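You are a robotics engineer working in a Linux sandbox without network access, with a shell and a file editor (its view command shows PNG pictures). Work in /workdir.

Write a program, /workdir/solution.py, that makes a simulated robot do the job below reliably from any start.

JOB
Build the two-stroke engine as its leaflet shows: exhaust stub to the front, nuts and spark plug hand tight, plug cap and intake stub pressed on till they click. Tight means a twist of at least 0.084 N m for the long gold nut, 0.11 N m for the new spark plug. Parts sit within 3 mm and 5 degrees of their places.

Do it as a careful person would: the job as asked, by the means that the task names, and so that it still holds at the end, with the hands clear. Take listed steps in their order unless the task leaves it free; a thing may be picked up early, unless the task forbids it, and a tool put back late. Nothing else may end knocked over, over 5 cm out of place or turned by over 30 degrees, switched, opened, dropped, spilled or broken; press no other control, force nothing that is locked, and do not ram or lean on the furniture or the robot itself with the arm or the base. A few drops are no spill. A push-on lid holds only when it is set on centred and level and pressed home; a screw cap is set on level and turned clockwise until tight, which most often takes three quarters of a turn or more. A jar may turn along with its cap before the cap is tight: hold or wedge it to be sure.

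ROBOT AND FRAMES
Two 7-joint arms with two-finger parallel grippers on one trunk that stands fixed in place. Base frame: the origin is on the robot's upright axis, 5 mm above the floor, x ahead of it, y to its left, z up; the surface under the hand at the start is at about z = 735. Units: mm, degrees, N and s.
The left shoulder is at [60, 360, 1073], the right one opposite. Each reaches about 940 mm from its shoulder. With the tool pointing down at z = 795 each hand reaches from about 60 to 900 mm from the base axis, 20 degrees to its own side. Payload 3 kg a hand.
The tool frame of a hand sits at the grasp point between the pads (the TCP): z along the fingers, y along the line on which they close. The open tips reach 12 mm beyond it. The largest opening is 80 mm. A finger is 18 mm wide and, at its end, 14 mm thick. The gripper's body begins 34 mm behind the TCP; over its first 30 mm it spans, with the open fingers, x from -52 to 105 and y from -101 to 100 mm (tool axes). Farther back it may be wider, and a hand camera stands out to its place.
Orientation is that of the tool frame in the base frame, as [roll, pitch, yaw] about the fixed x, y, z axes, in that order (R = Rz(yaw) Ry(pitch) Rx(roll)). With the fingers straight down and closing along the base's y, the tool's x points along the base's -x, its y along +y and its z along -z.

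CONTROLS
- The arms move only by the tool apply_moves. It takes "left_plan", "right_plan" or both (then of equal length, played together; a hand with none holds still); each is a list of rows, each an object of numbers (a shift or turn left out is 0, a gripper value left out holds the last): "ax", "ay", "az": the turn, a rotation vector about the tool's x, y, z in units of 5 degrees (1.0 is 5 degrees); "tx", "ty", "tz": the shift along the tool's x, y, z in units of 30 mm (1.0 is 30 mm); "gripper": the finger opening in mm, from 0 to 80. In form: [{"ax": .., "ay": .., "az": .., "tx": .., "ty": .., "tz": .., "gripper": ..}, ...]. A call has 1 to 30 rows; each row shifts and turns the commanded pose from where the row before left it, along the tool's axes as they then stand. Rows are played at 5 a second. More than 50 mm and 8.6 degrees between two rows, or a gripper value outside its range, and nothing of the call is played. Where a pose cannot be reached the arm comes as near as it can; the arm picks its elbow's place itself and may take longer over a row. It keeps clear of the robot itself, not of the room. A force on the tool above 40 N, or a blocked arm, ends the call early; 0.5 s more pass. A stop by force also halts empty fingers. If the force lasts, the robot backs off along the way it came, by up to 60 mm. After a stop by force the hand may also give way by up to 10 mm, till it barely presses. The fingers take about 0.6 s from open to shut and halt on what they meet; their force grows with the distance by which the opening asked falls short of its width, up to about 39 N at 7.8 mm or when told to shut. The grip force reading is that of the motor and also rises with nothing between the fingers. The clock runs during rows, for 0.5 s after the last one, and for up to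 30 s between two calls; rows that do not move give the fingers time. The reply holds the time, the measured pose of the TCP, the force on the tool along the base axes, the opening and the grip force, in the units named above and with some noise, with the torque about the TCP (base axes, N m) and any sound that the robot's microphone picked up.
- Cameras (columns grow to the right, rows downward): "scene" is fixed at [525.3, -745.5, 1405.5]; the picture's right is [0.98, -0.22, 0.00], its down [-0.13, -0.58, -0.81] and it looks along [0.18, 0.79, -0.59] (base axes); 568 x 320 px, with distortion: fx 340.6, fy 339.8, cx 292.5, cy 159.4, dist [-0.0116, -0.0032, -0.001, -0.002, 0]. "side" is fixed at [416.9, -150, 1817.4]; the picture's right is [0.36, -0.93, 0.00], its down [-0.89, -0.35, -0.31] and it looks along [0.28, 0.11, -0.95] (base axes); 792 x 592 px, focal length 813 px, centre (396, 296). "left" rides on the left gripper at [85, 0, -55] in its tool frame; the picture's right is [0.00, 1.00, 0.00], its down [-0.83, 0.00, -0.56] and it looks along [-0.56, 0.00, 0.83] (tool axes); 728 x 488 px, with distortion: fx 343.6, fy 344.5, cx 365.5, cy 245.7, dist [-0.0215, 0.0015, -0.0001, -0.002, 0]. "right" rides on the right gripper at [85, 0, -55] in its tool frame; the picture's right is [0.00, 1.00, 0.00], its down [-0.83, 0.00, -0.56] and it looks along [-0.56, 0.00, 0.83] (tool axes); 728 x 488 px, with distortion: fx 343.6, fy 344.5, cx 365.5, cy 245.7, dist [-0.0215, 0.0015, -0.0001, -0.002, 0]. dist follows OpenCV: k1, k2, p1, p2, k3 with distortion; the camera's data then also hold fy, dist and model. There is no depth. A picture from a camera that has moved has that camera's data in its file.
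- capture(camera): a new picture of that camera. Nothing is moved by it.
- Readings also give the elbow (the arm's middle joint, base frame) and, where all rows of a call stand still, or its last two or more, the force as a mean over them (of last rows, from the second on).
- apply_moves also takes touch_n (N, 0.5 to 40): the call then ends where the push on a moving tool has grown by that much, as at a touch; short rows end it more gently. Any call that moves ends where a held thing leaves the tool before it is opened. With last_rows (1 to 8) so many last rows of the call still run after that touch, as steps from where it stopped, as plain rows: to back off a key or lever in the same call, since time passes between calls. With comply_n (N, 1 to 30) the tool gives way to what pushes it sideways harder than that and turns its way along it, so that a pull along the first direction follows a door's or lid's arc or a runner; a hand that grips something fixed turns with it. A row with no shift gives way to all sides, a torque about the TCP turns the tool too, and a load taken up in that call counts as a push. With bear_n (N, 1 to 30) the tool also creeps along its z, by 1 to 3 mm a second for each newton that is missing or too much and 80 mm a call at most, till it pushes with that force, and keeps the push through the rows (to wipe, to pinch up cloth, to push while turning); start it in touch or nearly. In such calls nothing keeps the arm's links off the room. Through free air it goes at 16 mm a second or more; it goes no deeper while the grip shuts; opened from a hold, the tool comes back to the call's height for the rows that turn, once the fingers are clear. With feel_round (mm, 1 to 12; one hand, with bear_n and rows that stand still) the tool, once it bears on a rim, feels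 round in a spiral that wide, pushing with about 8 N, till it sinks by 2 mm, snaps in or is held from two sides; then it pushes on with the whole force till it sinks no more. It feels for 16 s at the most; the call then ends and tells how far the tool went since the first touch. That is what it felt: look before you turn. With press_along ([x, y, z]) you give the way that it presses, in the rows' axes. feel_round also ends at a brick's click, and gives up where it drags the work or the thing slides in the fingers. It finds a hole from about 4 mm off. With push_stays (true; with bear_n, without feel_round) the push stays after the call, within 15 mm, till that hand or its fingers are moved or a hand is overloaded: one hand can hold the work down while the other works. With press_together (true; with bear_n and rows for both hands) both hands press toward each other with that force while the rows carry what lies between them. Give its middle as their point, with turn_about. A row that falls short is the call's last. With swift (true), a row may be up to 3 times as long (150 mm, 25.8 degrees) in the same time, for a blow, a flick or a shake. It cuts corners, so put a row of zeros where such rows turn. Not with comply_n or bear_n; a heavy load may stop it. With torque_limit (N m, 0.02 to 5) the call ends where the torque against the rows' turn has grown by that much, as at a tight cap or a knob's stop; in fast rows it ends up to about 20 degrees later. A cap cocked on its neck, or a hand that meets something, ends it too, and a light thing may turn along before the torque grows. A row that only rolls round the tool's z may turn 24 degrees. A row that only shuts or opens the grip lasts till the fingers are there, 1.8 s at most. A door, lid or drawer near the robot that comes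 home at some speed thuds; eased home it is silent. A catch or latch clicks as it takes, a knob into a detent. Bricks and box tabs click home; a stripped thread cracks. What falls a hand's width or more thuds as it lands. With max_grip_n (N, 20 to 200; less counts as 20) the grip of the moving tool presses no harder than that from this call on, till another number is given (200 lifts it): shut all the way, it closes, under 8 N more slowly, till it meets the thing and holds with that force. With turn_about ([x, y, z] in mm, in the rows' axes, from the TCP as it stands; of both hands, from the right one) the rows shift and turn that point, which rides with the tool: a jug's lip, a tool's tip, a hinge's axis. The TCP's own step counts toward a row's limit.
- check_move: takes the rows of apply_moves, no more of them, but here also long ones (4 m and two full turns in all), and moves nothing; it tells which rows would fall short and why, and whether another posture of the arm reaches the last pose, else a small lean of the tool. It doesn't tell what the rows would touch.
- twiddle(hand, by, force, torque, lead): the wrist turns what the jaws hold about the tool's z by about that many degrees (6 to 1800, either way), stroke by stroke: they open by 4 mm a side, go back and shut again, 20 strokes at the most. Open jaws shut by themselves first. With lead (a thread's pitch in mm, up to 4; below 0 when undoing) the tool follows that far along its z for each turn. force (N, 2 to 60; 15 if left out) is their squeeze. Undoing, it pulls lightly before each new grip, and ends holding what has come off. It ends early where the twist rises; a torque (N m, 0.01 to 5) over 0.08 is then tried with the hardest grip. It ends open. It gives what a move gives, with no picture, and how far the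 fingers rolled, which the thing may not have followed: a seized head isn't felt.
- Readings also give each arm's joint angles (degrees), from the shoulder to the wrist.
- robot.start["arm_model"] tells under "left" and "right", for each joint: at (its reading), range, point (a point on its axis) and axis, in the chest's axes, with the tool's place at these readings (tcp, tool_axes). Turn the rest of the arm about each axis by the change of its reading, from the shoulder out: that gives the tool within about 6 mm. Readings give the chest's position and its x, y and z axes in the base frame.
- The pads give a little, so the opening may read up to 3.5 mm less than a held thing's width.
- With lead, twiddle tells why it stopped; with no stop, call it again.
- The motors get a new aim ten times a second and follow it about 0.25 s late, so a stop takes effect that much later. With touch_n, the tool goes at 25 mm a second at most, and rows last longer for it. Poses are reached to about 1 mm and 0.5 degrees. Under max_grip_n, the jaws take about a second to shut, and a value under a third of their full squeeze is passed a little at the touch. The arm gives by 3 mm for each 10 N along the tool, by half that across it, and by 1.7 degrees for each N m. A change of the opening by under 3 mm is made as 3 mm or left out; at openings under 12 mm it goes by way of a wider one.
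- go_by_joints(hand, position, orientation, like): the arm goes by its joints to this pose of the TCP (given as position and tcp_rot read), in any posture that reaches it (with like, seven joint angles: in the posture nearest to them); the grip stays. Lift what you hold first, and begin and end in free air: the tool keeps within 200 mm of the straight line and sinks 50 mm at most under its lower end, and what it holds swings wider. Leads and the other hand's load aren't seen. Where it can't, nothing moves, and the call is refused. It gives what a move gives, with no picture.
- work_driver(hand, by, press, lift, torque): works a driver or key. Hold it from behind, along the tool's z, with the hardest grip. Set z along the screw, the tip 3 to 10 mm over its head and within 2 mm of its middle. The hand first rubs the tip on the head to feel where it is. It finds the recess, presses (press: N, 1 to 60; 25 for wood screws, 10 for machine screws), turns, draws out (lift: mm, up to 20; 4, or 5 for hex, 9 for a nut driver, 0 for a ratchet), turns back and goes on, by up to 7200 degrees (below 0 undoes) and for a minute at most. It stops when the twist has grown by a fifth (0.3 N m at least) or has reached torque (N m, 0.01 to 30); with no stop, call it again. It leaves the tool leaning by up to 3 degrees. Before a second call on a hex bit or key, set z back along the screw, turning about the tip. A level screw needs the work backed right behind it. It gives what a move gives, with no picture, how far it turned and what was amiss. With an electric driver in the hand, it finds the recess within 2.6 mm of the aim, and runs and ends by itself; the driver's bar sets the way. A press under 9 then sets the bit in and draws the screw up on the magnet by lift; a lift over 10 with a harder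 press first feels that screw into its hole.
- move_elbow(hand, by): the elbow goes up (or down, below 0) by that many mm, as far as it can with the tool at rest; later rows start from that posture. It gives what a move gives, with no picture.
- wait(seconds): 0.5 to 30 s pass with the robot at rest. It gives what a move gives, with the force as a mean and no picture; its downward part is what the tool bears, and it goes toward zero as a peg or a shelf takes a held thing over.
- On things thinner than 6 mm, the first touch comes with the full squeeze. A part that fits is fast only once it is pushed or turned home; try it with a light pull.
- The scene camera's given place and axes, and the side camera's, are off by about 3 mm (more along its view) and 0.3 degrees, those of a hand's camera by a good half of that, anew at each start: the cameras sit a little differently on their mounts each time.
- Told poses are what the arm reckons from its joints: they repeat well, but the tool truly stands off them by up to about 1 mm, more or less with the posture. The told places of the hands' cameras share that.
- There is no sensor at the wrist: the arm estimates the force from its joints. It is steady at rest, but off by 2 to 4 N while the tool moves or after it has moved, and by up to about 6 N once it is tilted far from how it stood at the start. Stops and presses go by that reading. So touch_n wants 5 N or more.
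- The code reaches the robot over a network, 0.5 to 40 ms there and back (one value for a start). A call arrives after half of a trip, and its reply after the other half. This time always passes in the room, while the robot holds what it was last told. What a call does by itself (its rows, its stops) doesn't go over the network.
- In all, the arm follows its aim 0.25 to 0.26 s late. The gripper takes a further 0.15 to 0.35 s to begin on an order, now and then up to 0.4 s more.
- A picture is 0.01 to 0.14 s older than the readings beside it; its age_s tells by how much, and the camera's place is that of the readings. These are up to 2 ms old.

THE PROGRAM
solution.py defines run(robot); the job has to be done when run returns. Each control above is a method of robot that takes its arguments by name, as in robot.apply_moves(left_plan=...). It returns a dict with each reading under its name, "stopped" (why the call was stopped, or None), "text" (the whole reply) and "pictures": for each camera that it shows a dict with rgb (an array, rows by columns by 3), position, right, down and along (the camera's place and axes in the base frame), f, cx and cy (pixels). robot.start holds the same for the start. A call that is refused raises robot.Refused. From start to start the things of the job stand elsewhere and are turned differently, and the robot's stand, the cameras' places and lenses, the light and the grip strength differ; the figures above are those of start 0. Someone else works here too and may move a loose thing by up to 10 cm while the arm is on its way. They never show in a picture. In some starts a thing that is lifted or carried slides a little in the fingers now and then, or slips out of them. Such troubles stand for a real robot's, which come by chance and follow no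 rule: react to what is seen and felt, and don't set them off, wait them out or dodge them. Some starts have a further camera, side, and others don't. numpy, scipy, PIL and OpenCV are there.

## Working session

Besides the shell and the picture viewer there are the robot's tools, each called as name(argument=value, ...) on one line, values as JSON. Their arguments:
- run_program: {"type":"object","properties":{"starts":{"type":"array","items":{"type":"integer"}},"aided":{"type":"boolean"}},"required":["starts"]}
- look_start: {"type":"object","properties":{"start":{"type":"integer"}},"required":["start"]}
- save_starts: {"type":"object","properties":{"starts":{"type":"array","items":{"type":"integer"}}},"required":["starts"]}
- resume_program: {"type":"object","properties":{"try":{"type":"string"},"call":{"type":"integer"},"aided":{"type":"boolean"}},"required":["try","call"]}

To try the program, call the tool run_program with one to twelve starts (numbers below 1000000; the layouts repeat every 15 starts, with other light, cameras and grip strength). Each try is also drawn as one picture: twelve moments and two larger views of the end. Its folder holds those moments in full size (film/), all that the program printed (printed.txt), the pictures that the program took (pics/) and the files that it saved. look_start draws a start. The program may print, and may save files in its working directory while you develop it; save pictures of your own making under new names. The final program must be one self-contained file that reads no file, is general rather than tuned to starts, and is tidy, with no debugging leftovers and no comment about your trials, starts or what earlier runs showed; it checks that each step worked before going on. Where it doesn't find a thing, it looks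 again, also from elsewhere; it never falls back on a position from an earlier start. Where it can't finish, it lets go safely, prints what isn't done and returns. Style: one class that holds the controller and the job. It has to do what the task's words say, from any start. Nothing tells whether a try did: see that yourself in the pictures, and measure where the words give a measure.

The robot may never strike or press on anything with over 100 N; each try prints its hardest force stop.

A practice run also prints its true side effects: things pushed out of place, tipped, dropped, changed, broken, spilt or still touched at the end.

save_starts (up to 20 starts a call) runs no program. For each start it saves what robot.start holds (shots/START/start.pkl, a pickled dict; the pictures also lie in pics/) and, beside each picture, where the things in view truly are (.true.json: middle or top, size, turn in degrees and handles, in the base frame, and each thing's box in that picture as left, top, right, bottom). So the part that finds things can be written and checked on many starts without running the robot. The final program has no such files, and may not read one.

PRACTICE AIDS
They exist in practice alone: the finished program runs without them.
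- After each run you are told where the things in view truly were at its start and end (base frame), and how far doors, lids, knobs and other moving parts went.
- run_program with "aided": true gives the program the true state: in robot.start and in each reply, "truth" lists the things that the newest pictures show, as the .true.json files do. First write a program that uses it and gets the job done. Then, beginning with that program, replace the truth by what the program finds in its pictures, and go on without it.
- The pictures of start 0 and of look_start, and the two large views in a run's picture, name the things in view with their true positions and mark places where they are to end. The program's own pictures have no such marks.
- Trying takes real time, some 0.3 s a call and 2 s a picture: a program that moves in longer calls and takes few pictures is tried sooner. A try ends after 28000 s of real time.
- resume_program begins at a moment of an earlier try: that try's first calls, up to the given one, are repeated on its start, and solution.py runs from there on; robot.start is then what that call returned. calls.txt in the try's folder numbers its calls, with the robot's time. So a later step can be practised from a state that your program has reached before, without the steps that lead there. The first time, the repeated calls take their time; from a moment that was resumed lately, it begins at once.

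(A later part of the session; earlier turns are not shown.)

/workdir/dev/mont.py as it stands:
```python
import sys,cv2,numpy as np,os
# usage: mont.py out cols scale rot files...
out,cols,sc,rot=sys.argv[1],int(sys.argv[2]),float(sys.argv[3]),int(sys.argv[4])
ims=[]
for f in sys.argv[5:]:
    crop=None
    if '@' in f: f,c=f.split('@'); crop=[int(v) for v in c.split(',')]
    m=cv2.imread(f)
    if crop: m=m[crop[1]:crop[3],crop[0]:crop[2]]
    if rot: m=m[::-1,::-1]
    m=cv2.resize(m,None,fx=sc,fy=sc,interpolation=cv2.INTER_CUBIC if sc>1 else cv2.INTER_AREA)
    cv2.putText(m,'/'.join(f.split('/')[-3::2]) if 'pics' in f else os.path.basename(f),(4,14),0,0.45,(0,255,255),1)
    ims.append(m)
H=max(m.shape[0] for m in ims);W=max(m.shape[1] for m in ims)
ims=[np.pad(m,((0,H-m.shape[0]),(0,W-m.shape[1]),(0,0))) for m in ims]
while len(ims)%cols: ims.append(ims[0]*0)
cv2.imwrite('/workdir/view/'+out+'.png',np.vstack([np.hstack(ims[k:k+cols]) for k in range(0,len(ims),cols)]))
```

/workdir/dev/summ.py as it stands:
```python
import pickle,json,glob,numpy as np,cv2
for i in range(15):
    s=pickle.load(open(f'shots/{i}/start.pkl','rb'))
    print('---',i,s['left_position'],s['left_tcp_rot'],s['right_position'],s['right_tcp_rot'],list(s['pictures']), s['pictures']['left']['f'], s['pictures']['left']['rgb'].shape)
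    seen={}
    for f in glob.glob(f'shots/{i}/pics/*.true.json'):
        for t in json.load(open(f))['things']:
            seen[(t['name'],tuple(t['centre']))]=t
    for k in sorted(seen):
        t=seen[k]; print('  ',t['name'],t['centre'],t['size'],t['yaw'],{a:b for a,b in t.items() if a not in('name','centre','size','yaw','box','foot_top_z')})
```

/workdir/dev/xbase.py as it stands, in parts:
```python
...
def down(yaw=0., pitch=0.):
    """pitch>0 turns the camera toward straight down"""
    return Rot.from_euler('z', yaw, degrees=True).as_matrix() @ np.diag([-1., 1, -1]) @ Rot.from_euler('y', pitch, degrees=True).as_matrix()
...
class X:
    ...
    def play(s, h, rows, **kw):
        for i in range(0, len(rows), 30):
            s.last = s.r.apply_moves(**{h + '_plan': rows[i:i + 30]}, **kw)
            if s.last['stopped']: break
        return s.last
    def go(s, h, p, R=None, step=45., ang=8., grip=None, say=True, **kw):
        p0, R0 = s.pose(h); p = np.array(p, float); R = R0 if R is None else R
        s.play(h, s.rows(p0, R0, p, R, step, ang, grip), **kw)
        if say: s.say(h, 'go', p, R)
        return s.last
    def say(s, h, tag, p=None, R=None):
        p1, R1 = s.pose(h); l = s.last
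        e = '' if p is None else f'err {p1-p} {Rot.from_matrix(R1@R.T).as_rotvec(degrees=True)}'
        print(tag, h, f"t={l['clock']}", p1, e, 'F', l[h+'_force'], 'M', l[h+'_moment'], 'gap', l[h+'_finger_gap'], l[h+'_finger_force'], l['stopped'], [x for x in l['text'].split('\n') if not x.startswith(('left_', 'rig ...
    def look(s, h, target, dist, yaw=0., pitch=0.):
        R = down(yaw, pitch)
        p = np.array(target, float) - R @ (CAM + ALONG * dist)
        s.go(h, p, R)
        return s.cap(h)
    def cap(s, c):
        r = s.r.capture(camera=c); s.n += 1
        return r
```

View /workdir/view/a.png

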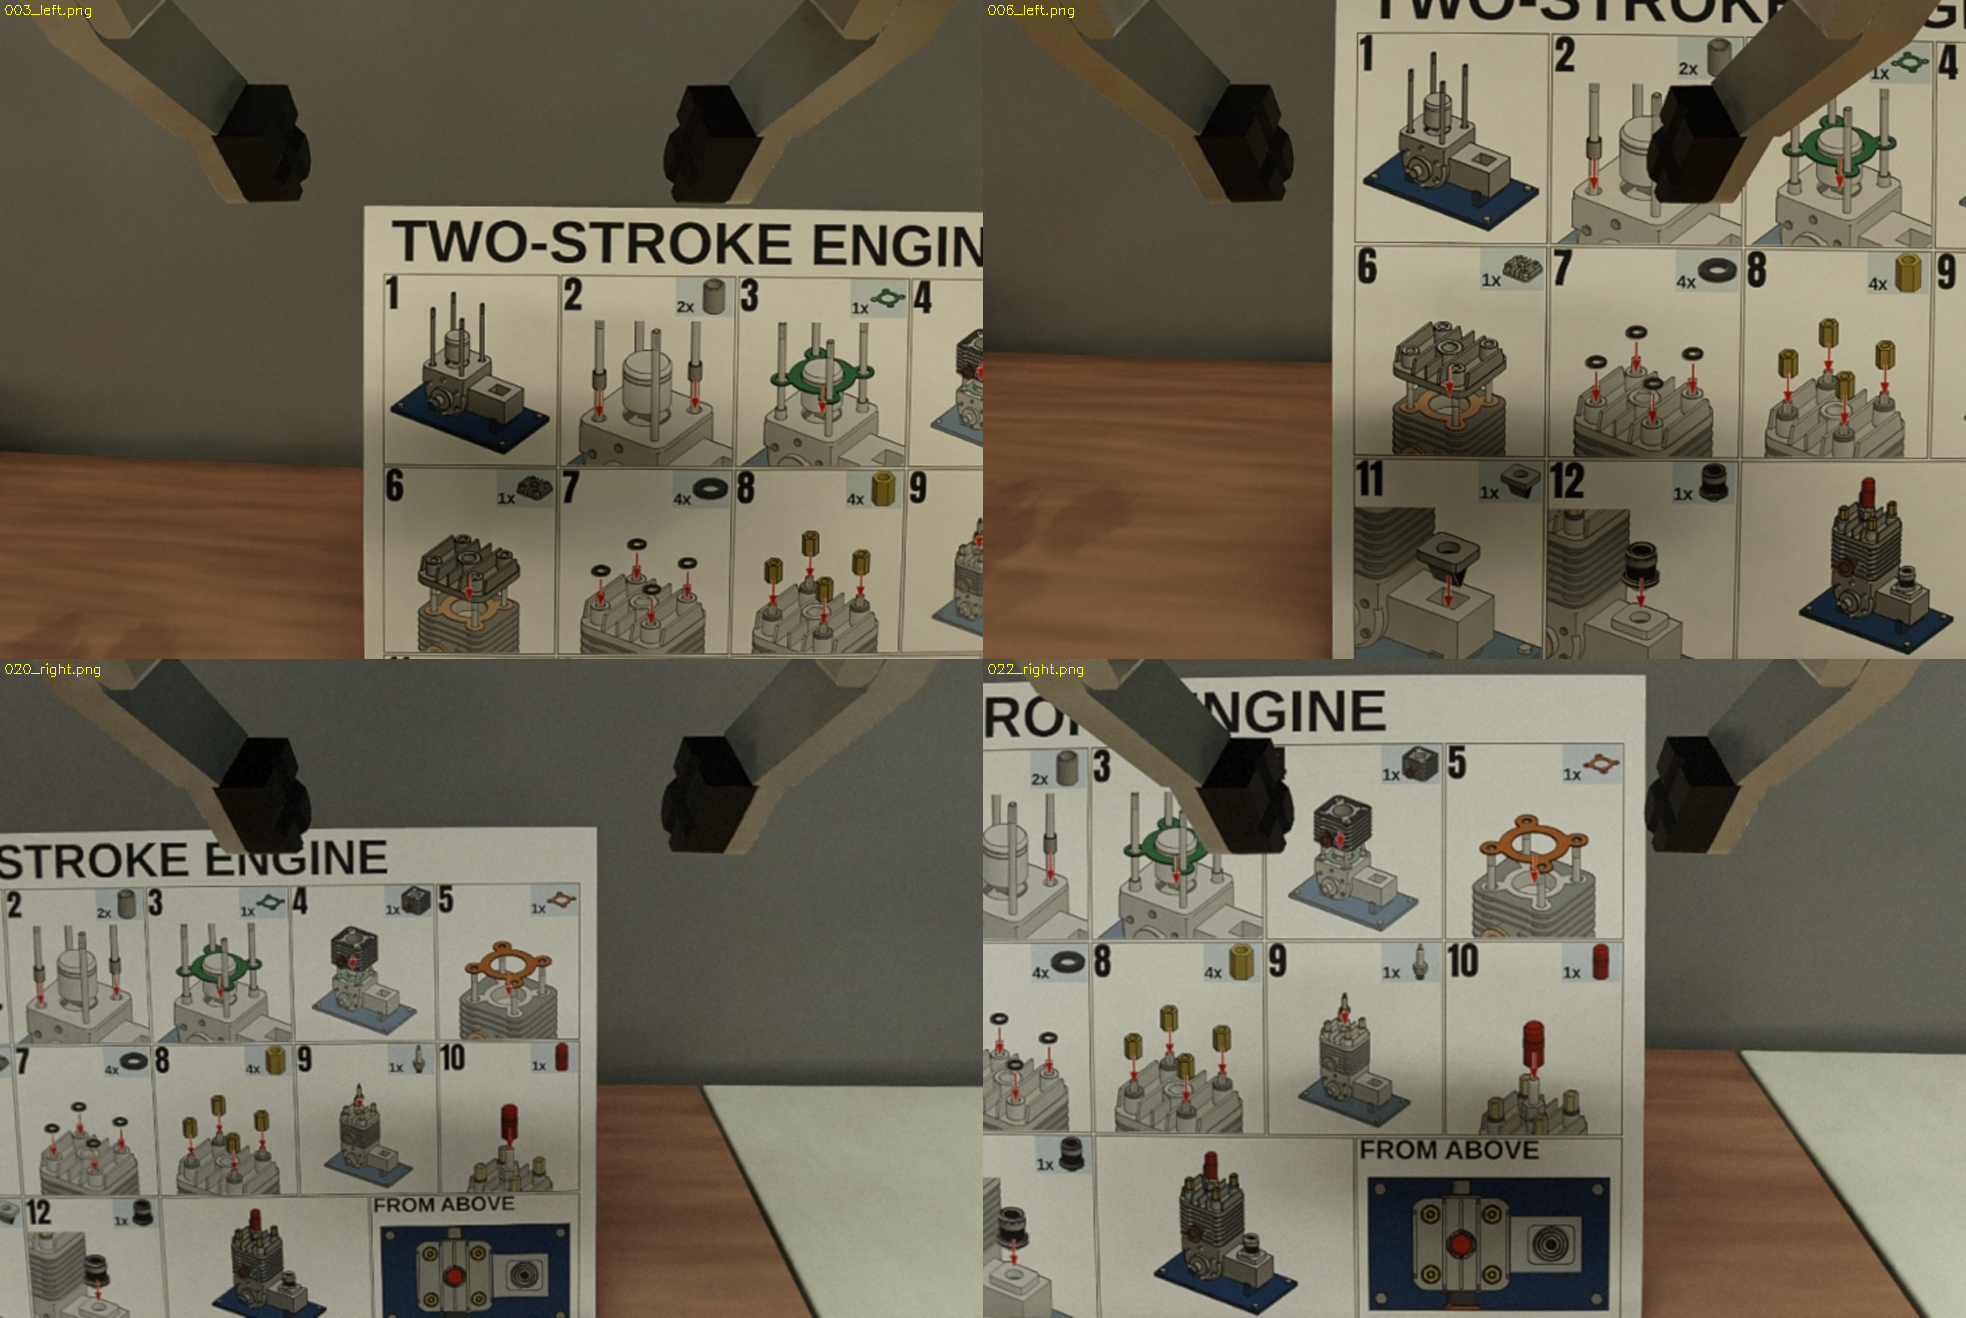

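View /workdir/view/b.png

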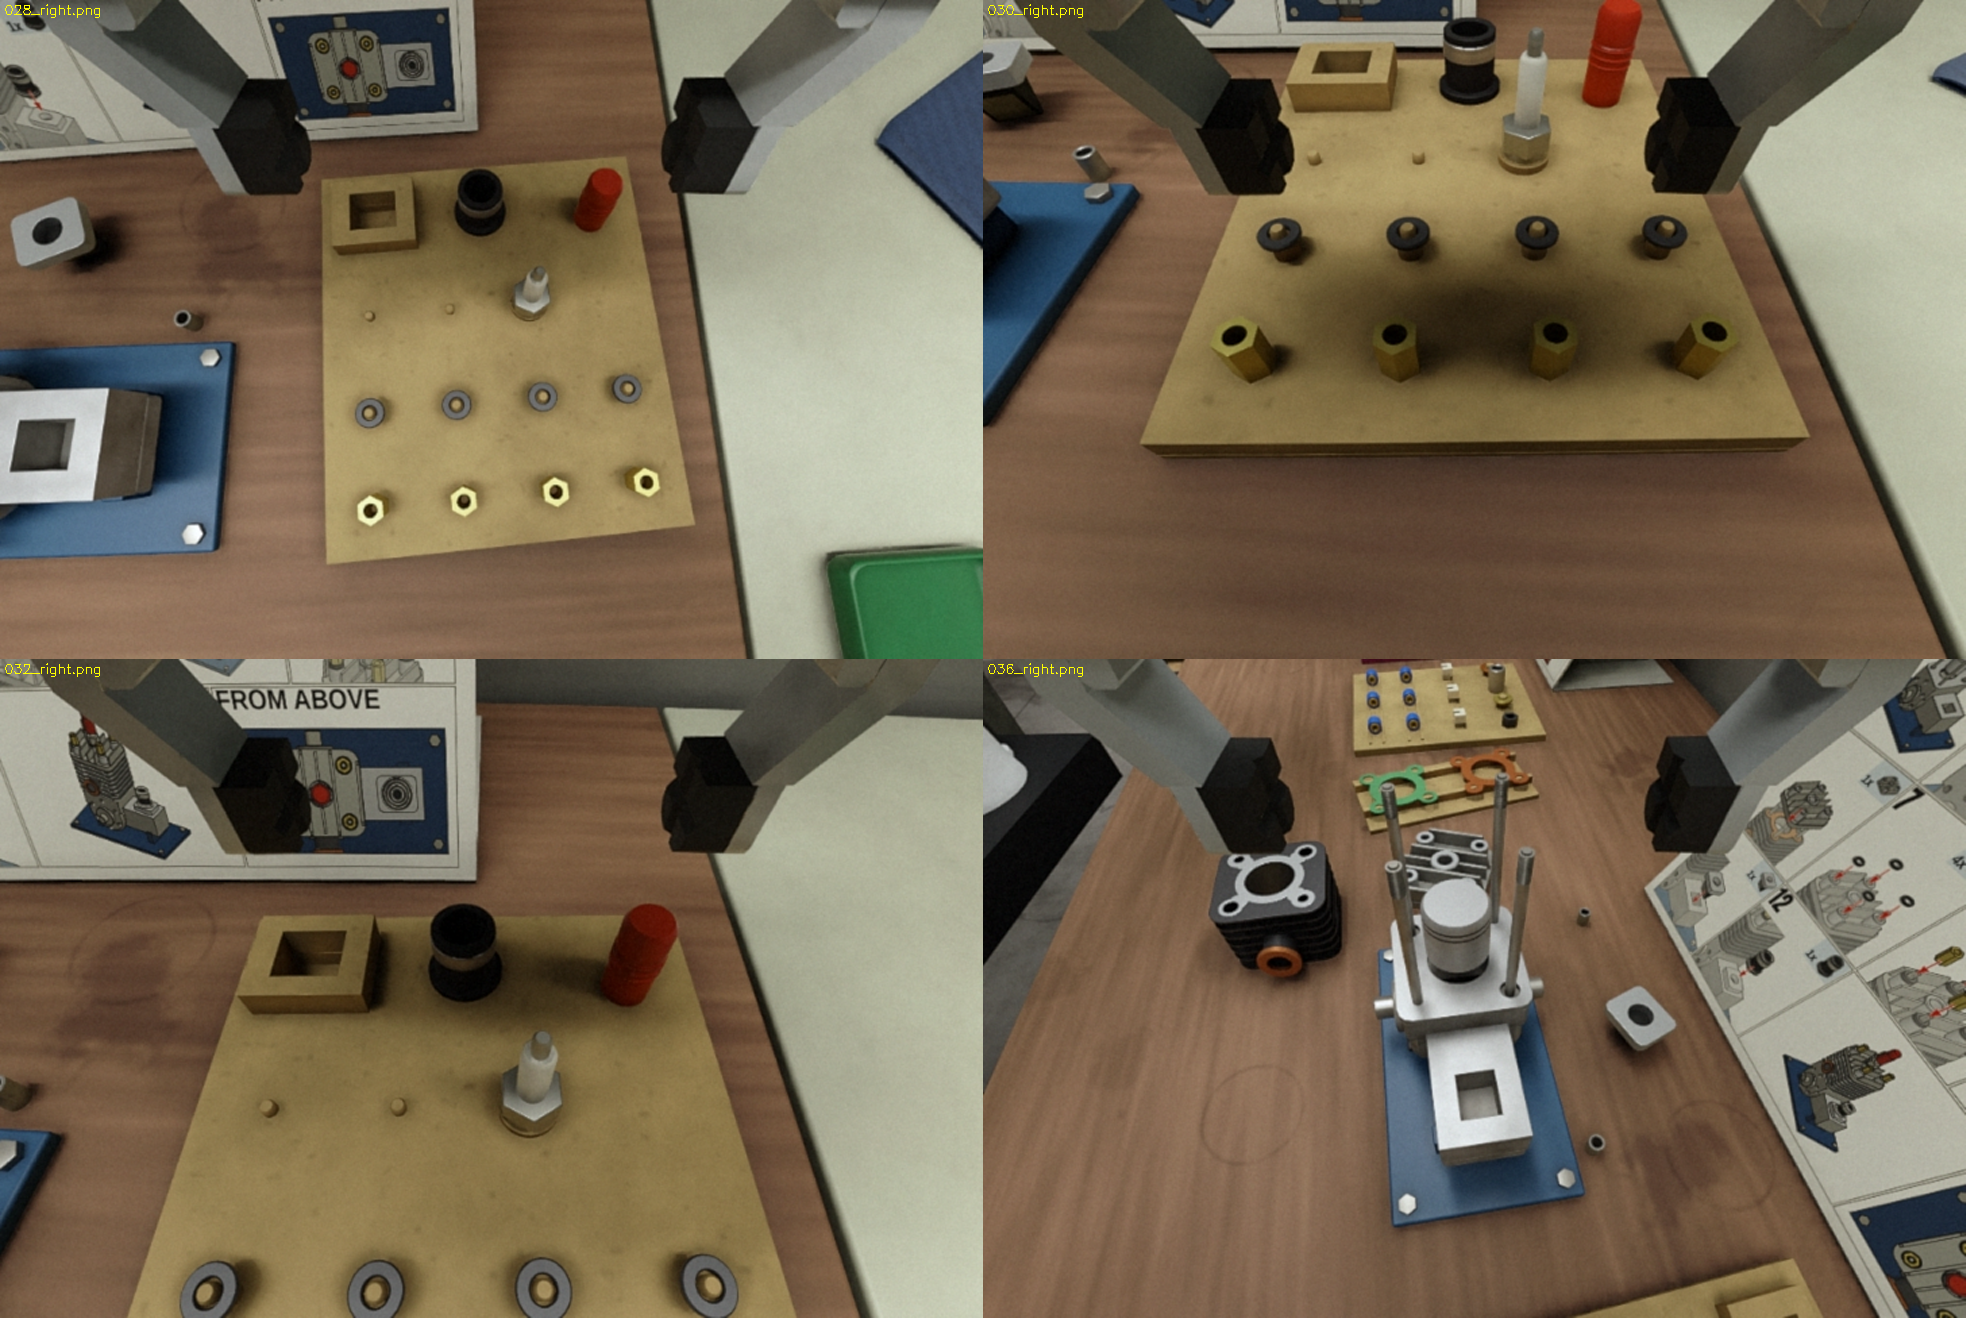

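View /workdir/view/c.png

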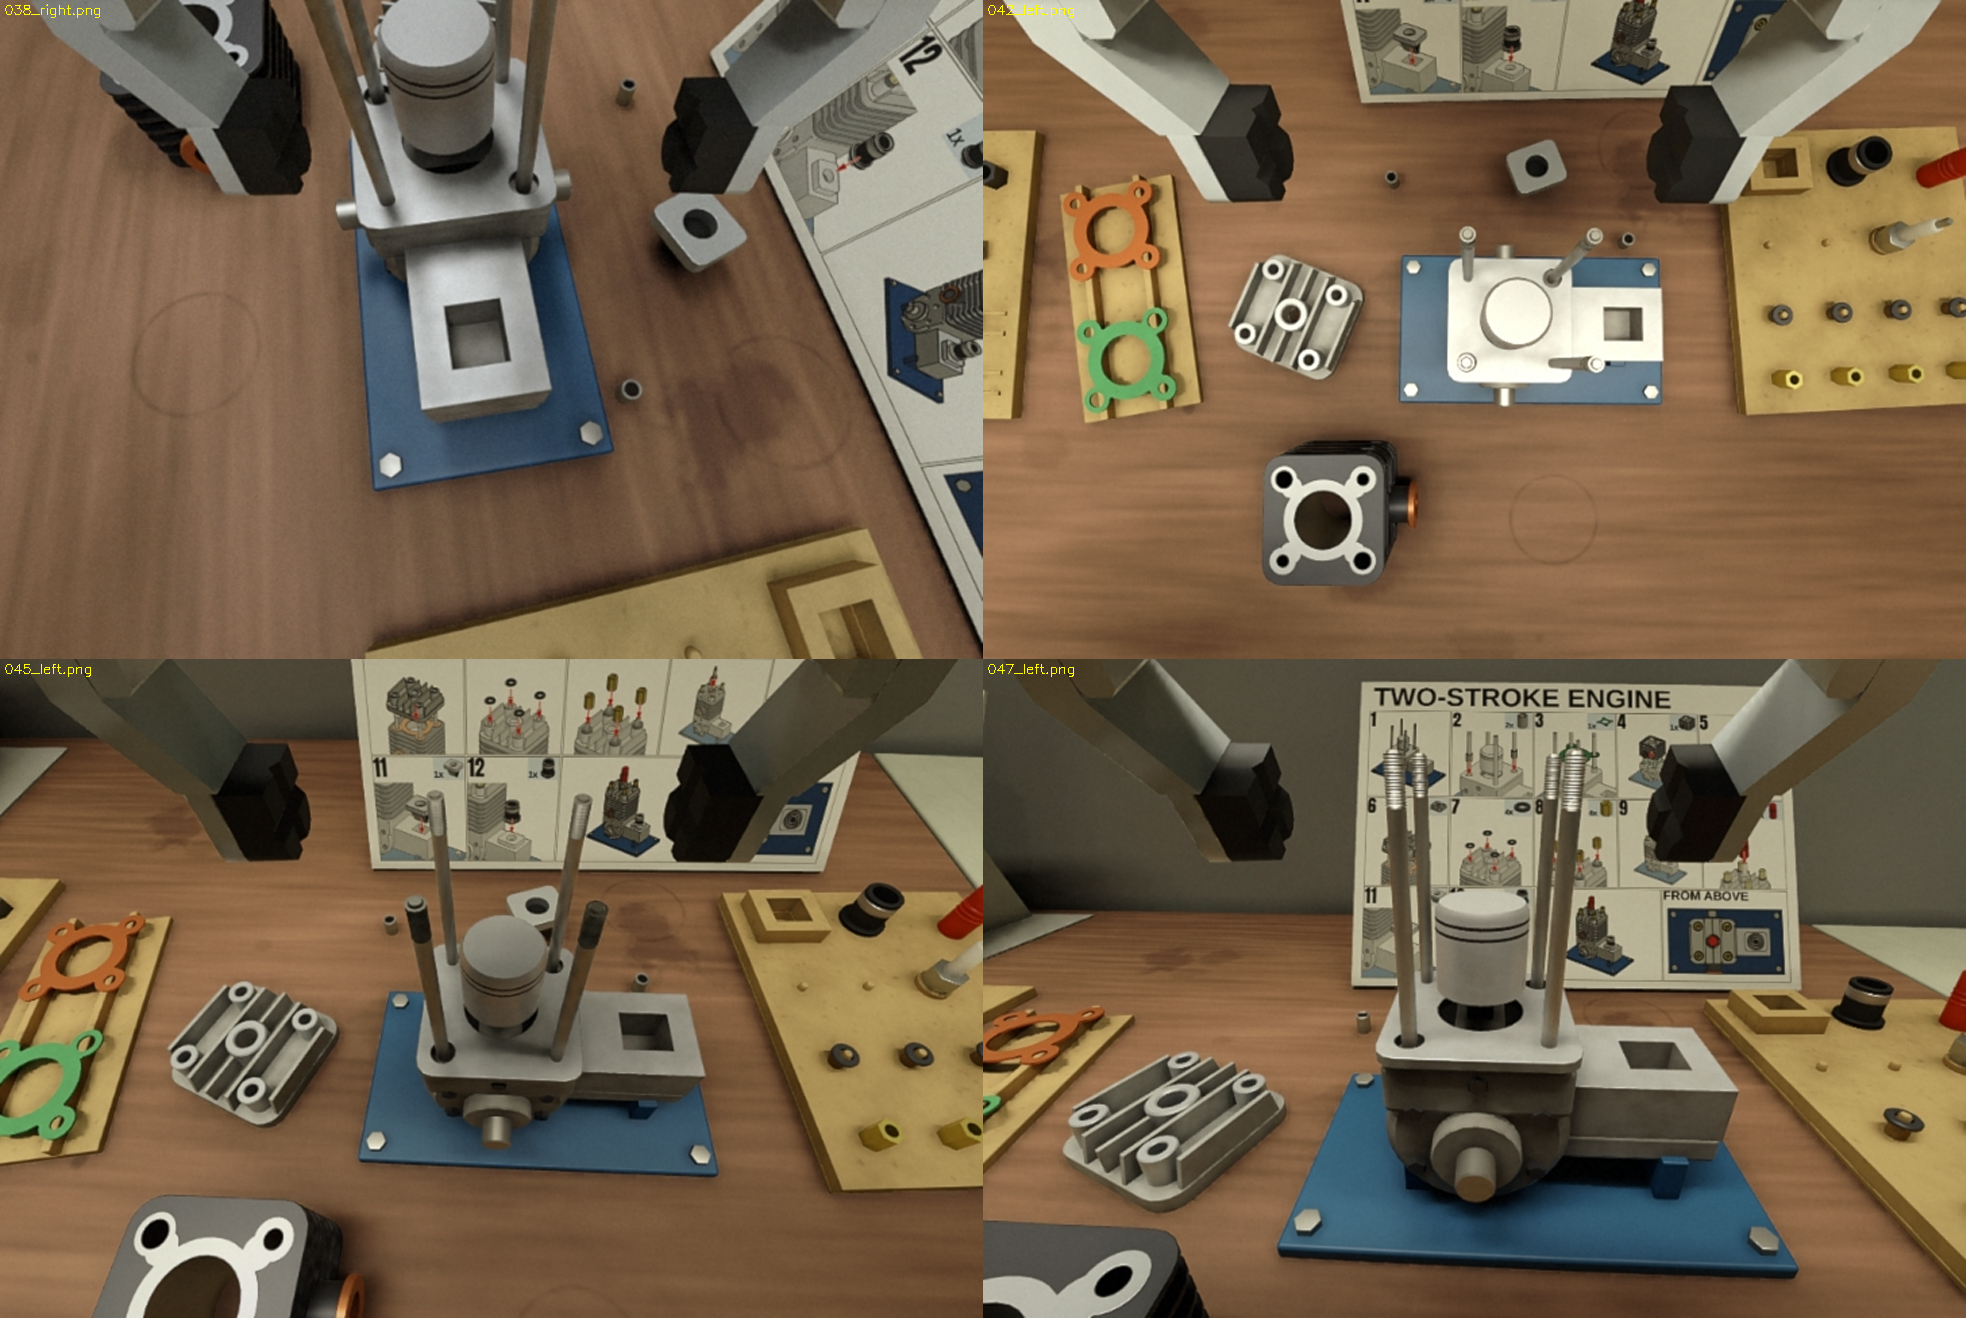

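View /workdir/view/d.png

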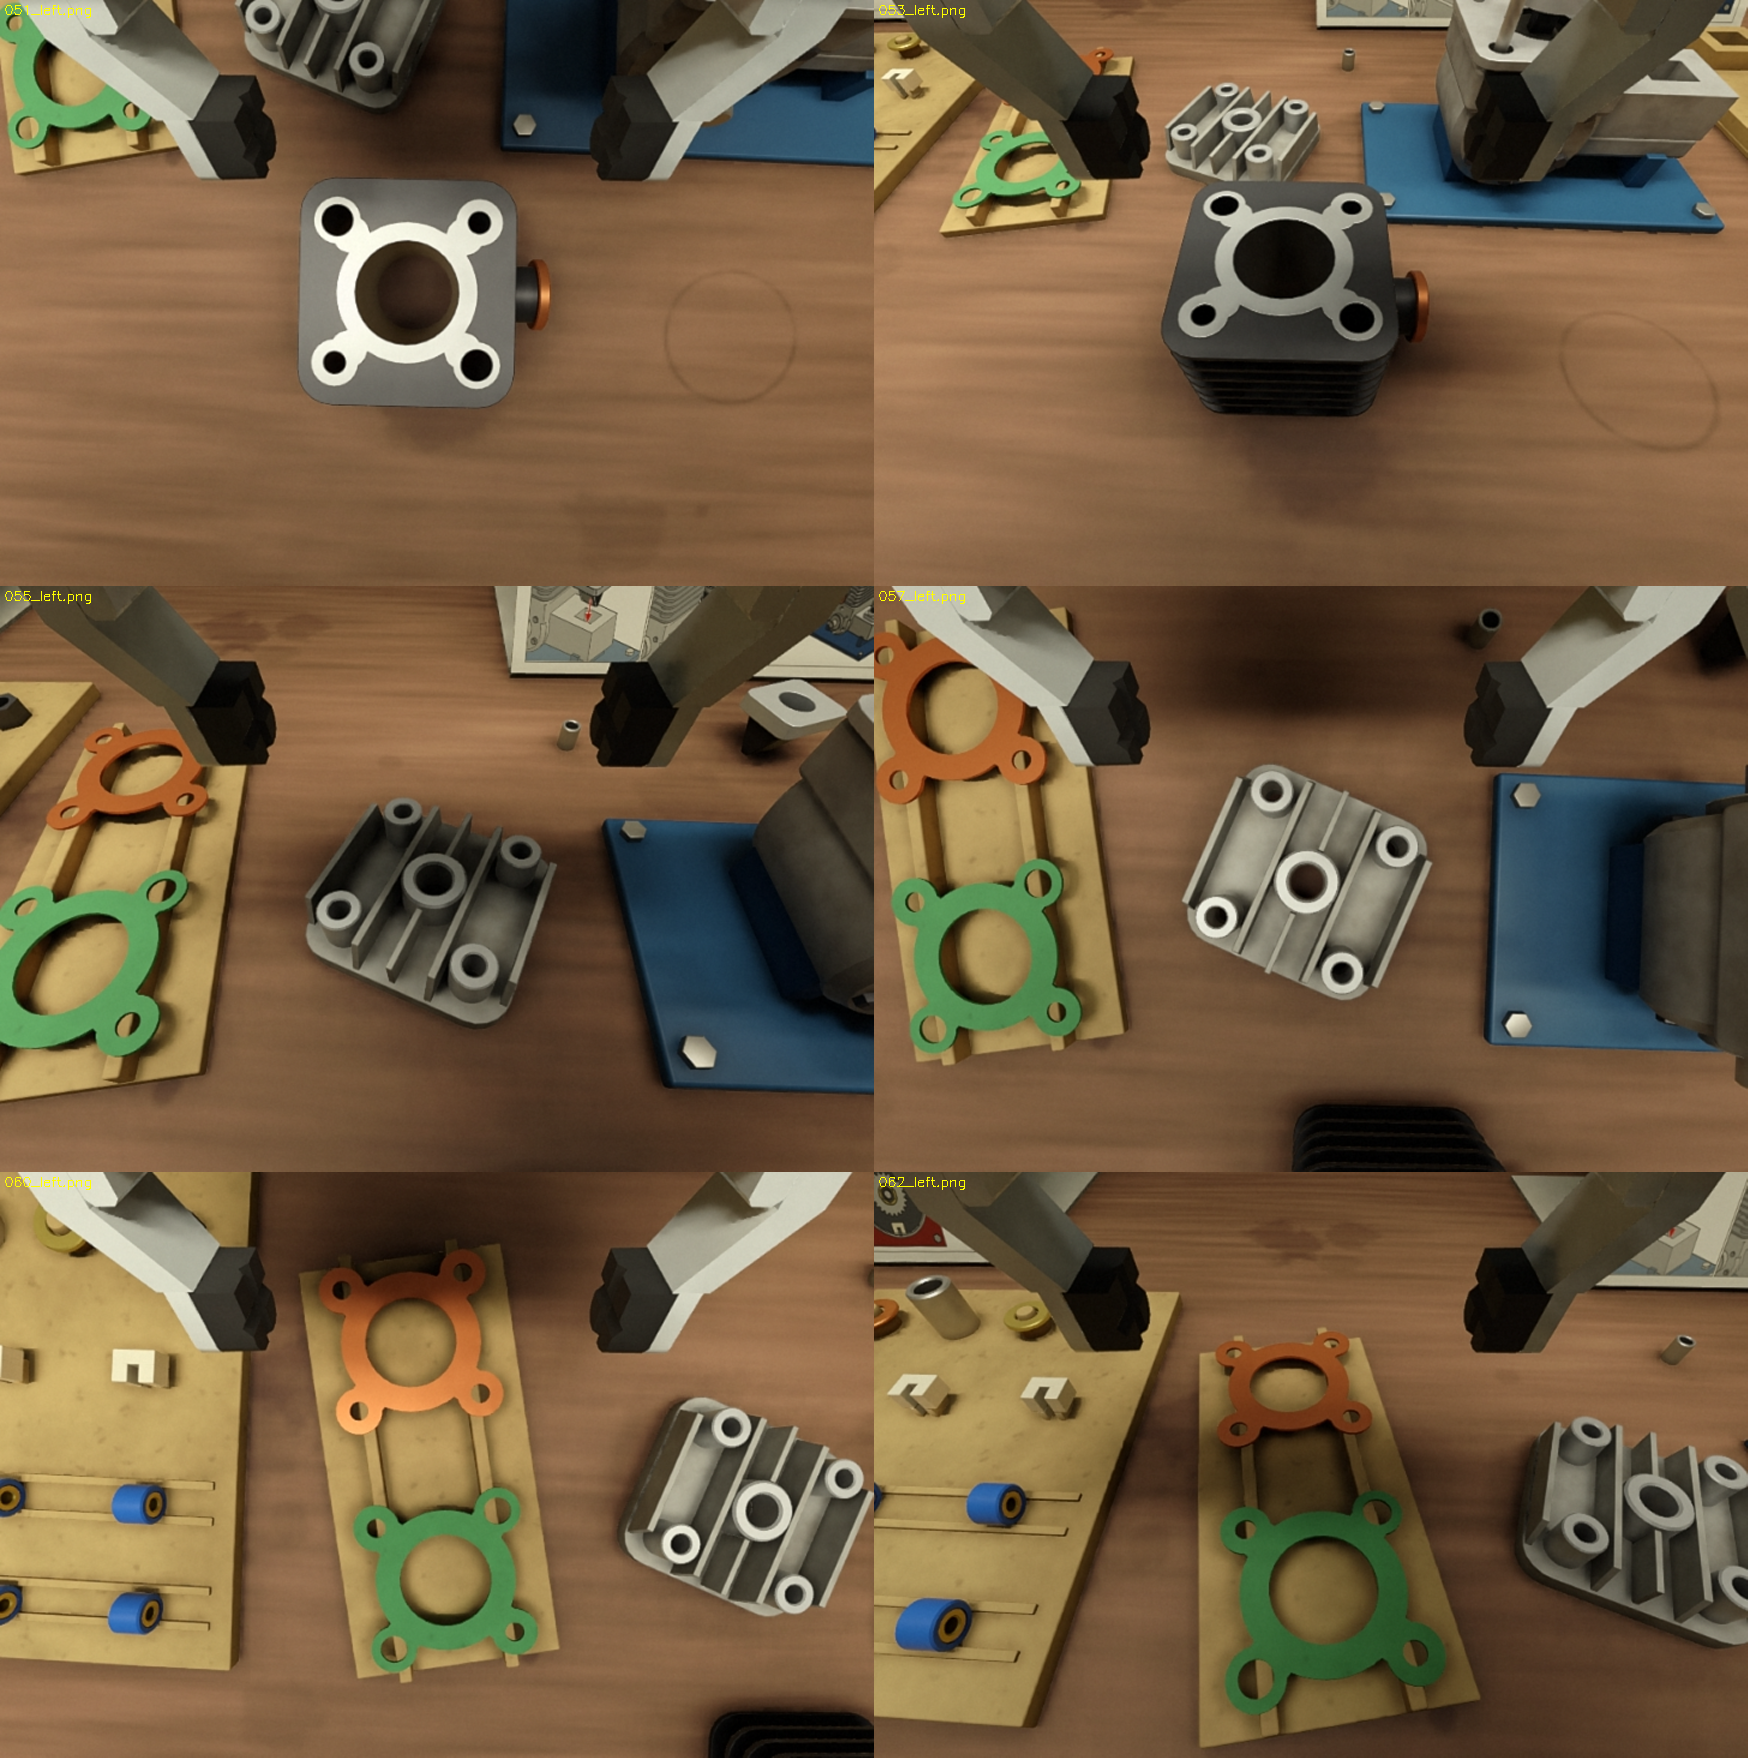

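```bash
cd /workdir; cat dev/xbase.py > solution.py; cat >> solution.py <<'E'

def run(robot):
    x = X(robot)
    # settling and small moves
    x.go('right',[600,-300,900],down())
    for i in range(2):
        x.last=robot.wait(seconds=0.5); x.say('right','wait',np.array([600,-300,900.]),down())
    for i in range(4): x.go('right',[600,-300,900],down())
    for i in range(6):
        x.play('right',[dict(tx=0.2/30)]); x.say('right','step.2')
    for i in range(3):
        x.play('right',[dict(tx=0.)]); x.say('right','zero')
    for i in range(3):
        x.play('right',[dict(tz=2/30)]*5); x.say('right','down10')
    # gripper seen by the other camera
    x.go('left',[450,150,1000],down())
    x.go('right',[450,-150,950],down(0),grip=20)
    x.look('left',[430,-150,990],300,-90,-56)
    x.cap('right')
    x.go('right',[450,-150,950],down(0),grip=0); x.cap('right')
    x.go('right',[450,-150,950],down(-90),grip=40)
    x.cap('left'); x.cap('right')
    x.look('left',[450,-150,960],200,-90,-56)
    x.go('left',[450,200,1050],down())
    x.go('right',[560,-260,950],down(11),grip=80)
    x.look('right',[800,-250,780],230,11,-30)
    x.look('right',[840,-260,790],190,11,-25)
    x.go('right',[750,-260,950],down(30))
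    x.look('right',[820,-250,775],190,70,-20)
    x.look('right',[730,-280,760],190,70,-10)
    x.go('right',[780,-200,950],down(70))
    x.look('right',[804,37,755],230,90,-30)
    x.look('right',[804,37,760],170,90,0)
    x.go('right',[780,-200,1000],down(90))
    x.look('right',[672,47,900],220,101,-45)
    x.go('right',[690,-100,1000],down(101))
    x.look('right',[672,47,920],170,101,0)
    x.look('right',[672,47,920],170,50,0)
    x.look('right',[672,47,920],170,11,0)
    x.look('right',[672,47,920],170,-30,0)
    x.look('right',[672,47,920],170,11,20)
    x.go('right',[560,-350,1050],down())
    x.look('left',[672,47,920],170,11,0)
    x.look('left',[672,47,920],170,50,0)
    x.look('left',[672,47,920],170,-30,0)
    x.look('left',[672,47,920],170,-79,0)
    x.look('left',[672,47,900],220,-79,-35)
E
```

```text
(no output)
```

run_program(starts=[0])

```text
start 0: the program ran to its end; ended at 75 s after 72 calls; force stops 0; side effects: none; picture: runs/003_start0/film.png
truly, at the start (base frame, mm): green base gasket middle [594.0, 343.0, 752.0], turned -70.0 degrees; copper head gasket middle [698.0, 380.0, 752.0], turned -70.0 degrees; finned cylinder barrel middle [515.0, 138.0, 766.0], turned 10.0 degrees; small finned head middle [654.0, 212.0, 748.0], turned -102.0 degrees; hollow dowel middle [782.0, 155.0, 743.0], turned 56.0 degrees; hollow dowel middle [763.0, -50.0, 743.0], turned 81.0 degrees; thick black washer middle [719.0, -180.0, 760.0], turned -78.0 degrees; thick black washer middle [730.0, -229.0, 760.0], turned -78.0 degrees; thick black washer middle [740.0, -278.0, 760.0], turned -78.0 degrees; thick black washer middle [751.0, -327.0, 760.0], turned -78.0 degrees; reed valve middle [804.0, 37.0, 752.0], turned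 -60.0 degrees; long gold nut middle [668.0, -191.0, 758.0], turned -78.0 degrees; long gold nut middle [679.0, -240.0, 758.0], turned -78.0 degrees; long gold nut middle [689.0, -289.0, 758.0], turned -78.0 degrees; long gold nut middle [700.0, -338.0, 758.0], turned -78.0 degrees; new spark plug middle [799.0, -265.0, 774.0], turned -78.0 degrees
truly, at the end (base frame, mm): copper head gasket middle [698.0, 380.0, 752.0], turned -70.0 degrees; finned cylinder barrel middle [515.0, 138.0, 766.0], turned 10.0 degrees; small finned head middle [654.0, 212.0, 748.0], turned -102.0 degrees; hollow dowel middle [782.0, 155.0, 743.0], turned 56.0 degrees; hollow dowel middle [763.0, -50.0, 743.0], turned 81.0 degrees; thick black washer middle [719.0, -180.0, 760.0], turned -78.0 degrees; thick black washer middle [730.0, -229.0, 760.0], turned -78.0 degrees; thick black washer middle [740.0, -278.0, 760.0], turned -78.0 degrees; thick black washer middle [751.0, -327.0, 760.0], turned -78.0 degrees; reed valve middle [804.0, 37.0, 752.0], turned -60.0 degrees; long gold nut middle [668.0, -191.0, 758.0], turned -78.0 degrees; long gold nut middle [679.0, -240.0, 758.0], turned -78.0 degrees; long gold nut middle [689.0, -289.0, 758.0], turned -78.0 degrees; long gold nut middle [700.0, -338.0, 758.0], turned -78.0 degrees; new spark plug middle [799.0, -265.0, 774.0], turned -78.0 degrees; red plug cap middle [862.0, -300.0, 772.0], turned -78.0 degrees
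right joints allow a turn about the tool's z of: [200.0, -150.0]"]
go right t=54.0 [ 673.6   38.4 1005.9] err [-0.35  1.41  0.14] [-0.14  0.18 -0.1 ] F [1.0, -1.4, -2.6] M [0.21, 0.07, -0.04] gap 80.1 0.0 None ["right joints allow a turn about the tool's z of: [190.0, -160.0]"]
go right t=55.9 [ 664.7   38.3 1006.1] err [-0.74 -0.89  0.34] [ 0.31 -0.26  0.  ] F [0.8, -0.3, -1.4] M [-0.14, -0.18, -0.16] gap 80.1 0.1 None ["right joints allow a turn about the tool's z of: [140.0, -210.0]"]
go right t=57.5 [ 662.1   45.9 1005.8] err [0.11 0.85 0.04] [-0.28 -0.16  0.2 ] F [1.4, 0.4, -0.6] M [0.04, 0.02, -0.05] gap 80.1 0.0 None ["right joints allow a turn about the tool's z of: [100.0, -250.0]"]
go right t=59.2 [ 663.3   51.1 1005.8] err [ 0.13 -1.    0.04] [ 0.29  0.3  -0.  ] F [0.6, -1.1, -1.9] M [0.24, -0.16, -0.1] gap 80.1 0.1 None ["right joints allow a turn about the tool's z of: [60.0, -290.0]"]
go right t=60.7 [ 682.    50.8 1004.7] err [-9.38  0.03  0.62] [ -0.74  -6.19 -12.11] F [0.3, 2.1, -1.2] M [-0.45, 0.05, -0.05] gap 80.1 0.0 None ['right hand out of reach, approached as far as the arm can: row 5 (row 5: the arm is stretched; short by 5.0 mm and 6.0 degrees)', "right joints allow a turn about the tool's z of: [80.0, -250.0]"]
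go right t=63.7 [ 558.3 -349.5 1051.5] err [-1.7  0.5  1.5] [-0.1 -0.1 -0. ] F [0.7, -0.1, -2.9] M [0.07, -0.12, -0.12] gap 80.1 0.1 None ["right joints allow a turn about the tool's z of: [110.0, -210.0]"]
go left t=66.2 [ 662.9   47.  1005.7] err [ 0.91  1.95 -0.06] [-0.08 -0.12  0.2 ] F [-1.7, -0.3, -0.1] M [-0.06, -0.27, -0.14] gap 80.1 0.0 None ["left joints allow a turn about the tool's z of: [260.0, -90.0]"]
go left t=68.5 [ 664.7   37.9 1005.7] err [-0.74 -1.29 -0.06] [0.26 0.31 0.1 ] F [0.3, 1.7, -0.1] M [-0.13, 0.07, 0.04] gap 80.1 0.0 None ["left joints allow a turn about the tool's z of: [300.0, -50.0]"]
go left t=71.2 [ 664.    52.8 1005.3] err [ 0.83  0.7  -0.46] [-0.15 -0.26 -0.4 ] F [0.1, -0.2, 0.1] M [0.27, -0.07, 0.04] gap 80.1 0.0 None ["left joints allow a turn about the tool's z of: [220.0, -130.0]"]
go left t=73.2 [ 669.5   56.1 1005.5] err [-0.55 -0.91 -0.26] [0.2  0.04 0.3 ] F [-0.9, 0.3, 0.3] M [0.01, -0.09, -0.06] gap 80.1 0.0 None ["left joints allow a turn about the tool's z of: [170.0, -180.0]"]
go left t=75.1 [652.5 149.7 982.7] err [0.39 0.39 0.45] [-0.21  0.04  0.04] F [-0.9, -2.5, -1.7] M [0.18, 0.0, 0.23] gap 80.1 0.0 None ["left joints allow a turn about the tool's z of: [180.0, -220.0]"]
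```

save_starts(starts=[15,16,29,30,44,1001,1002,1003])

```text
shots/15: start.pkl, pics/000_scene.true.json, pics/000_right.true.json, pics/000_left.true.json, pics/000_side.true.json
shots/16: start.pkl, pics/000_scene.true.json, pics/000_right.true.json, pics/000_left.true.json, pics/000_side.true.json
shots/29: start.pkl, pics/000_scene.true.json, pics/000_right.true.json, pics/000_left.true.json, pics/000_side.true.json
shots/30: start.pkl, pics/000_scene.true.json, pics/000_right.true.json, pics/000_left.true.json, pics/000_side.true.json
shots/44: start.pkl, pics/000_scene.true.json, pics/000_right.true.json, pics/000_left.true.json, pics/000_side.true.json
shots/1001: start.pkl, pics/000_scene.true.json, pics/000_right.true.json, pics/000_left.true.json, pics/000_side.true.json
shots/1002: start.pkl, pics/000_scene.true.json, pics/000_right.true.json, pics/000_left.true.json, pics/000_side.true.json
shots/1003: start.pkl, pics/000_scene.true.json, pics/000_right.true.json, pics/000_left.true.json, pics/000_side.true.json
```

```bash
cd /workdir; cut -c1-130 runs/003_start0/printed.txt | head -22; sed -i 's/for i in range(15):/import sys\nfor i in map(int,sys.argv[1:]):/' dev/summ.py; python3 dev/summ.py 15 30 16 29 44 1001 | grep -e '---' -e dowel -e barrel | cut -c1-150;  cd runs/003_start0/pics; ls *.png | tr '\n' ' '; F=($(ls *.png | tail -n +5)); python3 /workdir/dev/mont.py a 2 1.2 1 ${F[@]:0:6};  python3 /workdir/dev/mont.py b 2 1.3 1 ${F[@]:6:6}; python3 /workdir/dev/mont.py c 2 1.3 1 ${F[12]} ${F[13]} ${F[19]} ${F[22]}
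```

```text
go right t=1.8 [ 600.1 -299.9  899.7] err [ 0.1  0.1 -0.3] [-0.   0.1  0. ] F [0.9, 0.4, -0.8] M [0.09, 0.19, -0.1] gap 80.1 0.0 N
wait right t=2.8 [ 599.8 -300.   899.8] err [-0.2  0.  -0.2] [-0. -0.  0.] F [0.0, 0.9, -1.5] M [0.03, 0.1, -0.1] gap 80.1 0.0 Non
wait right t=3.8 [ 599.8 -300.   899.8] err [-0.2  0.  -0.2] [-0. -0.  0.] F [0.0, 0.9, -1.5] M [0.01, 0.1, -0.11] gap 80.1 0.0 No
go right t=4.5 [ 599.8 -300.   899.8] err [-0.2  0.  -0.2] [-0. -0.  0.] F [0.0, 0.9, -1.5] M [0.02, 0.11, -0.12] gap 80.1 0.0 Non
go right t=5.2 [ 600.4 -300.1  899.8] err [ 0.4 -0.1 -0.2] [-0.   0.  -0.1] F [-0.2, 0.3, -1.4] M [0.08, 0.08, -0.02] gap 80.1 0.1
go right t=5.9 [ 600.4 -300.   899.9] err [ 0.4  0.  -0.1] [-0. -0.  0.] F [-0.1, 0.3, -1.4] M [0.08, 0.09, -0.02] gap 80.1 0.1 No
go right t=6.6 [ 599.6 -299.7  899.9] err [-0.4  0.3 -0.1] [-0. -0.  0.] F [1.5, 0.1, -2.0] M [0.13, 0.3, -0.03] gap 80.1 0.1 None
step.2 right t=7.3 [ 599.6 -299.7  899.9]  F [1.5, 0.1, -1.9] M [0.13, 0.3, -0.04] gap 80.1 0.1 None ["right joints allow a turn a
step.2 right t=8.0 [ 599.6 -299.7  899.8]  F [1.4, 0.0, -1.9] M [0.14, 0.3, -0.04] gap 80.1 0.1 None ["right joints allow a turn a
step.2 right t=8.7 [ 599.6 -299.7  899.9]  F [1.4, 0.1, -1.9] M [0.13, 0.3, -0.04] gap 80.1 0.0 None ["right joints allow a turn a
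step.2 right t=9.4 [ 599.6 -299.7  899.9]  F [1.4, 0.1, -2.0] M [0.13, 0.29, -0.05] gap 80.1 0.1 None ["right joints allow a turn 
step.2 right t=10.1 [ 598.6 -299.6  899.9]  F [2.1, -0.2, -2.1] M [0.16, 0.34, 0.01] gap 80.1 0.0 None ["right joints allow a turn
step.2 right t=10.8 [ 598.6 -299.6  899.9]  F [2.1, -0.2, -2.1] M [0.16, 0.33, 0.01] gap 80.1 0.1 None ["right joints allow a turn
zero right t=11.5 [ 598.6 -299.6  899.9]  F [2.1, -0.2, -2.1] M [0.16, 0.34, 0.0] gap 80.1 0.1 None ["right joints allow a turn ab
zero right t=12.2 [ 598.6 -299.6  899.9]  F [2.1, -0.2, -2.1] M [0.16, 0.34, 0.01] gap 80.1 0.2 None ["right joints allow a turn a
zero right t=12.9 [ 598.6 -299.6  899.9]  F [2.1, -0.2, -2.1] M [0.14, 0.35, 0.01] gap 80.1 0.0 None ["right joints allow a turn a
down10 right t=14.4 [ 598.4 -299.7  890.1]  F [0.1, 1.1, 0.4] M [-0.12, 0.2, 0.0] gap 80.1 0.0 None ["right joints allow a turn ab
down10 right t=15.9 [ 598.6 -299.4  880.4]  F [0.3, -0.2, 0.0] M [0.13, 0.05, -0.05] gap 80.1 0.1 None ["right joints allow a turn
down10 right t=17.4 [ 598.6 -299.5  870.5]  F [-0.1, 0.7, -1.7] M [-0.03, -0.07, -0.11] gap 80.1 0.0 None ["right joints allow a t
go left t=18.7 [449.  149.5 999.2] err [-1.  -0.5 -0.8] [ 0.  -0.1  0.1] F [-0.8, 0.9, 0.0] M [-0.01, -0.12, 0.08] gap 80.1 0.1 No
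go right t=20.4 [ 448.3 -150.3  950.1] err [-1.7 -0.3  0.1] [-0.1 -0.2  0.3] F [2.6, -1.0, -0.8] M [0.36, 0.04, -0.15] gap 20.3 0.
go left t=23.7 [ 430.2   56.3 1029.9] err [ 0.2  -0.45  0.56] [-0.2  0.  -0. ] F [1.5, -3.0, -2.0] M [-0.04, 0.1, 0.0] gap 80.1 0.
--- 15 [596.1, 172.3, 1079.7] [180.0, 0.0, 180.0] [599.3, -238.9, 1085.4] [-180.0, 0.0, -179.9] ['scene', 'right', 'left', 'side'] 343.6 (488, 728, 3)
   finned cylinder barrel [515.0, 138.0, 772.0] [90.0, 105.0, 62.0] 10.0 {'tilt': 0}
   hollow dowel [763.0, -50.0, 748.0] [11.0, 11.0, 15.0] 81.0 {'tilt': 0}
   hollow dowel [782.0, 155.0, 748.0] [11.0, 11.0, 15.0] 56.0 {'tilt': 0}
--- 30 [588.7, 147.9, 1158.1] [-180.0, 0.1, 180.0] [550.0, -318.9, 1155.3] [-180.0, 0.0, -179.9] ['scene', 'right', 'left', 'side'] 343.6 (488, 728, 3
   finned cylinder barrel [515.0, 138.0, 769.0] [90.0, 105.0, 62.0] 10.0 {'tilt': 0}
   hollow dowel [763.0, -51.0, 746.0] [11.0, 11.0, 15.0] 81.0 {'tilt': 0}
   hollow dowel [782.0, 155.0, 746.0] [11.0, 11.0, 15.0] 56.0 {'tilt': 0}
--- 16 [593.7, 205.7, 1088.6] [180.0, 0.0, -180.0] [560.8, -260.7, 1169.4] [180.0, 0.0, -180.0] ['scene', 'right', 'left', 'side'] 343.6 (488, 728, 3)
   finned cylinder barrel [784.0, 43.0, 779.0] [90.0, 105.0, 62.0] -16.0 {'tilt': 0}
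   hollow dowel [818.0, -306.0, 755.0] [11.0, 11.0, 15.0] -125.0 {'tilt': 0}
   hollow dowel [926.0, -217.0, 755.0] [11.0, 11.0, 15.0] 164.0 {'tilt': 0}
--- 29 [506.1, 217.4, 1116.9] [180.0, 0.0, 180.0] [576.0, -266.4, 1113.0] [180.0, 0.0, 180.0] ['scene', 'right', 'left', 'side'] 343.6 (488, 728, 3)
   finned cylinder barrel [397.0, 303.0, 761.0] [90.0, 105.0, 62.0] 134.0 {'tilt': 0}
   hollow dowel [533.0, -100.0, 738.0] [11.0, 11.0, 15.0] -158.0 {'tilt': 0}
   hollow dowel [568.0, 37.0, 735.0] [11.0, 11.0, 15.0] 113.0 {'tilt': 90}
--- 44 [573.6, 313.0, 1150.3] [180.0, -0.1, -180.0] [654.4, -193.8, 1126.6] [180.0, 0.0, 180.0] ['scene', 'right', 'left', 'side'] 343.6 (488, 728, 3)
   finned cylinder barrel [397.0, 303.0, 768.0] [90.0, 105.0, 62.0] 134.0 {'tilt': 0}
   hollow dowel [533.0, -100.0, 745.0] [11.0, 11.0, 15.0] -158.0 {'tilt': 0}
   hollow dowel [568.0, 37.0, 742.0] [11.0, 11.0, 15.0] 113.0 {'tilt': 90}
--- 1001 [408.8, 37.1, 1063.8] [-180.0, 0.0, 180.0] [389.7, -372.9, 1071.8] [180.0, 0.1, -180.0] ['scene', 'right', 'left', 'side'] 343.6 (488, 728, 3
   finned cylinder barrel [509.0, -202.0, 761.0] [90.0, 105.0, 62.0] -42.0 {'tilt': 0}
   hollow dowel [712.0, -135.0, 746.0] [11.0, 11.0, 15.0] 88.0 {'tilt': 0}
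   hollow dowel [827.0, -193.0, 738.0] [11.0, 11.0, 15.0] -73.0 {'tilt': 0}
000_left.png 000_right.png 000_scene.png 000_side.png 027_left.png 028_right.png 030_right.png 032_left.png 033_right.png 036_left.png 041_right.png 043_right.png 047_right.png 049_right.png 052_right.png 055_right.png 059_right.png 062_right.png 064_right.png 067_right.png 069_right.png 071_right.png 075_left.png 077_left.png 080_left.png 082_left.png 084_left.png 
```

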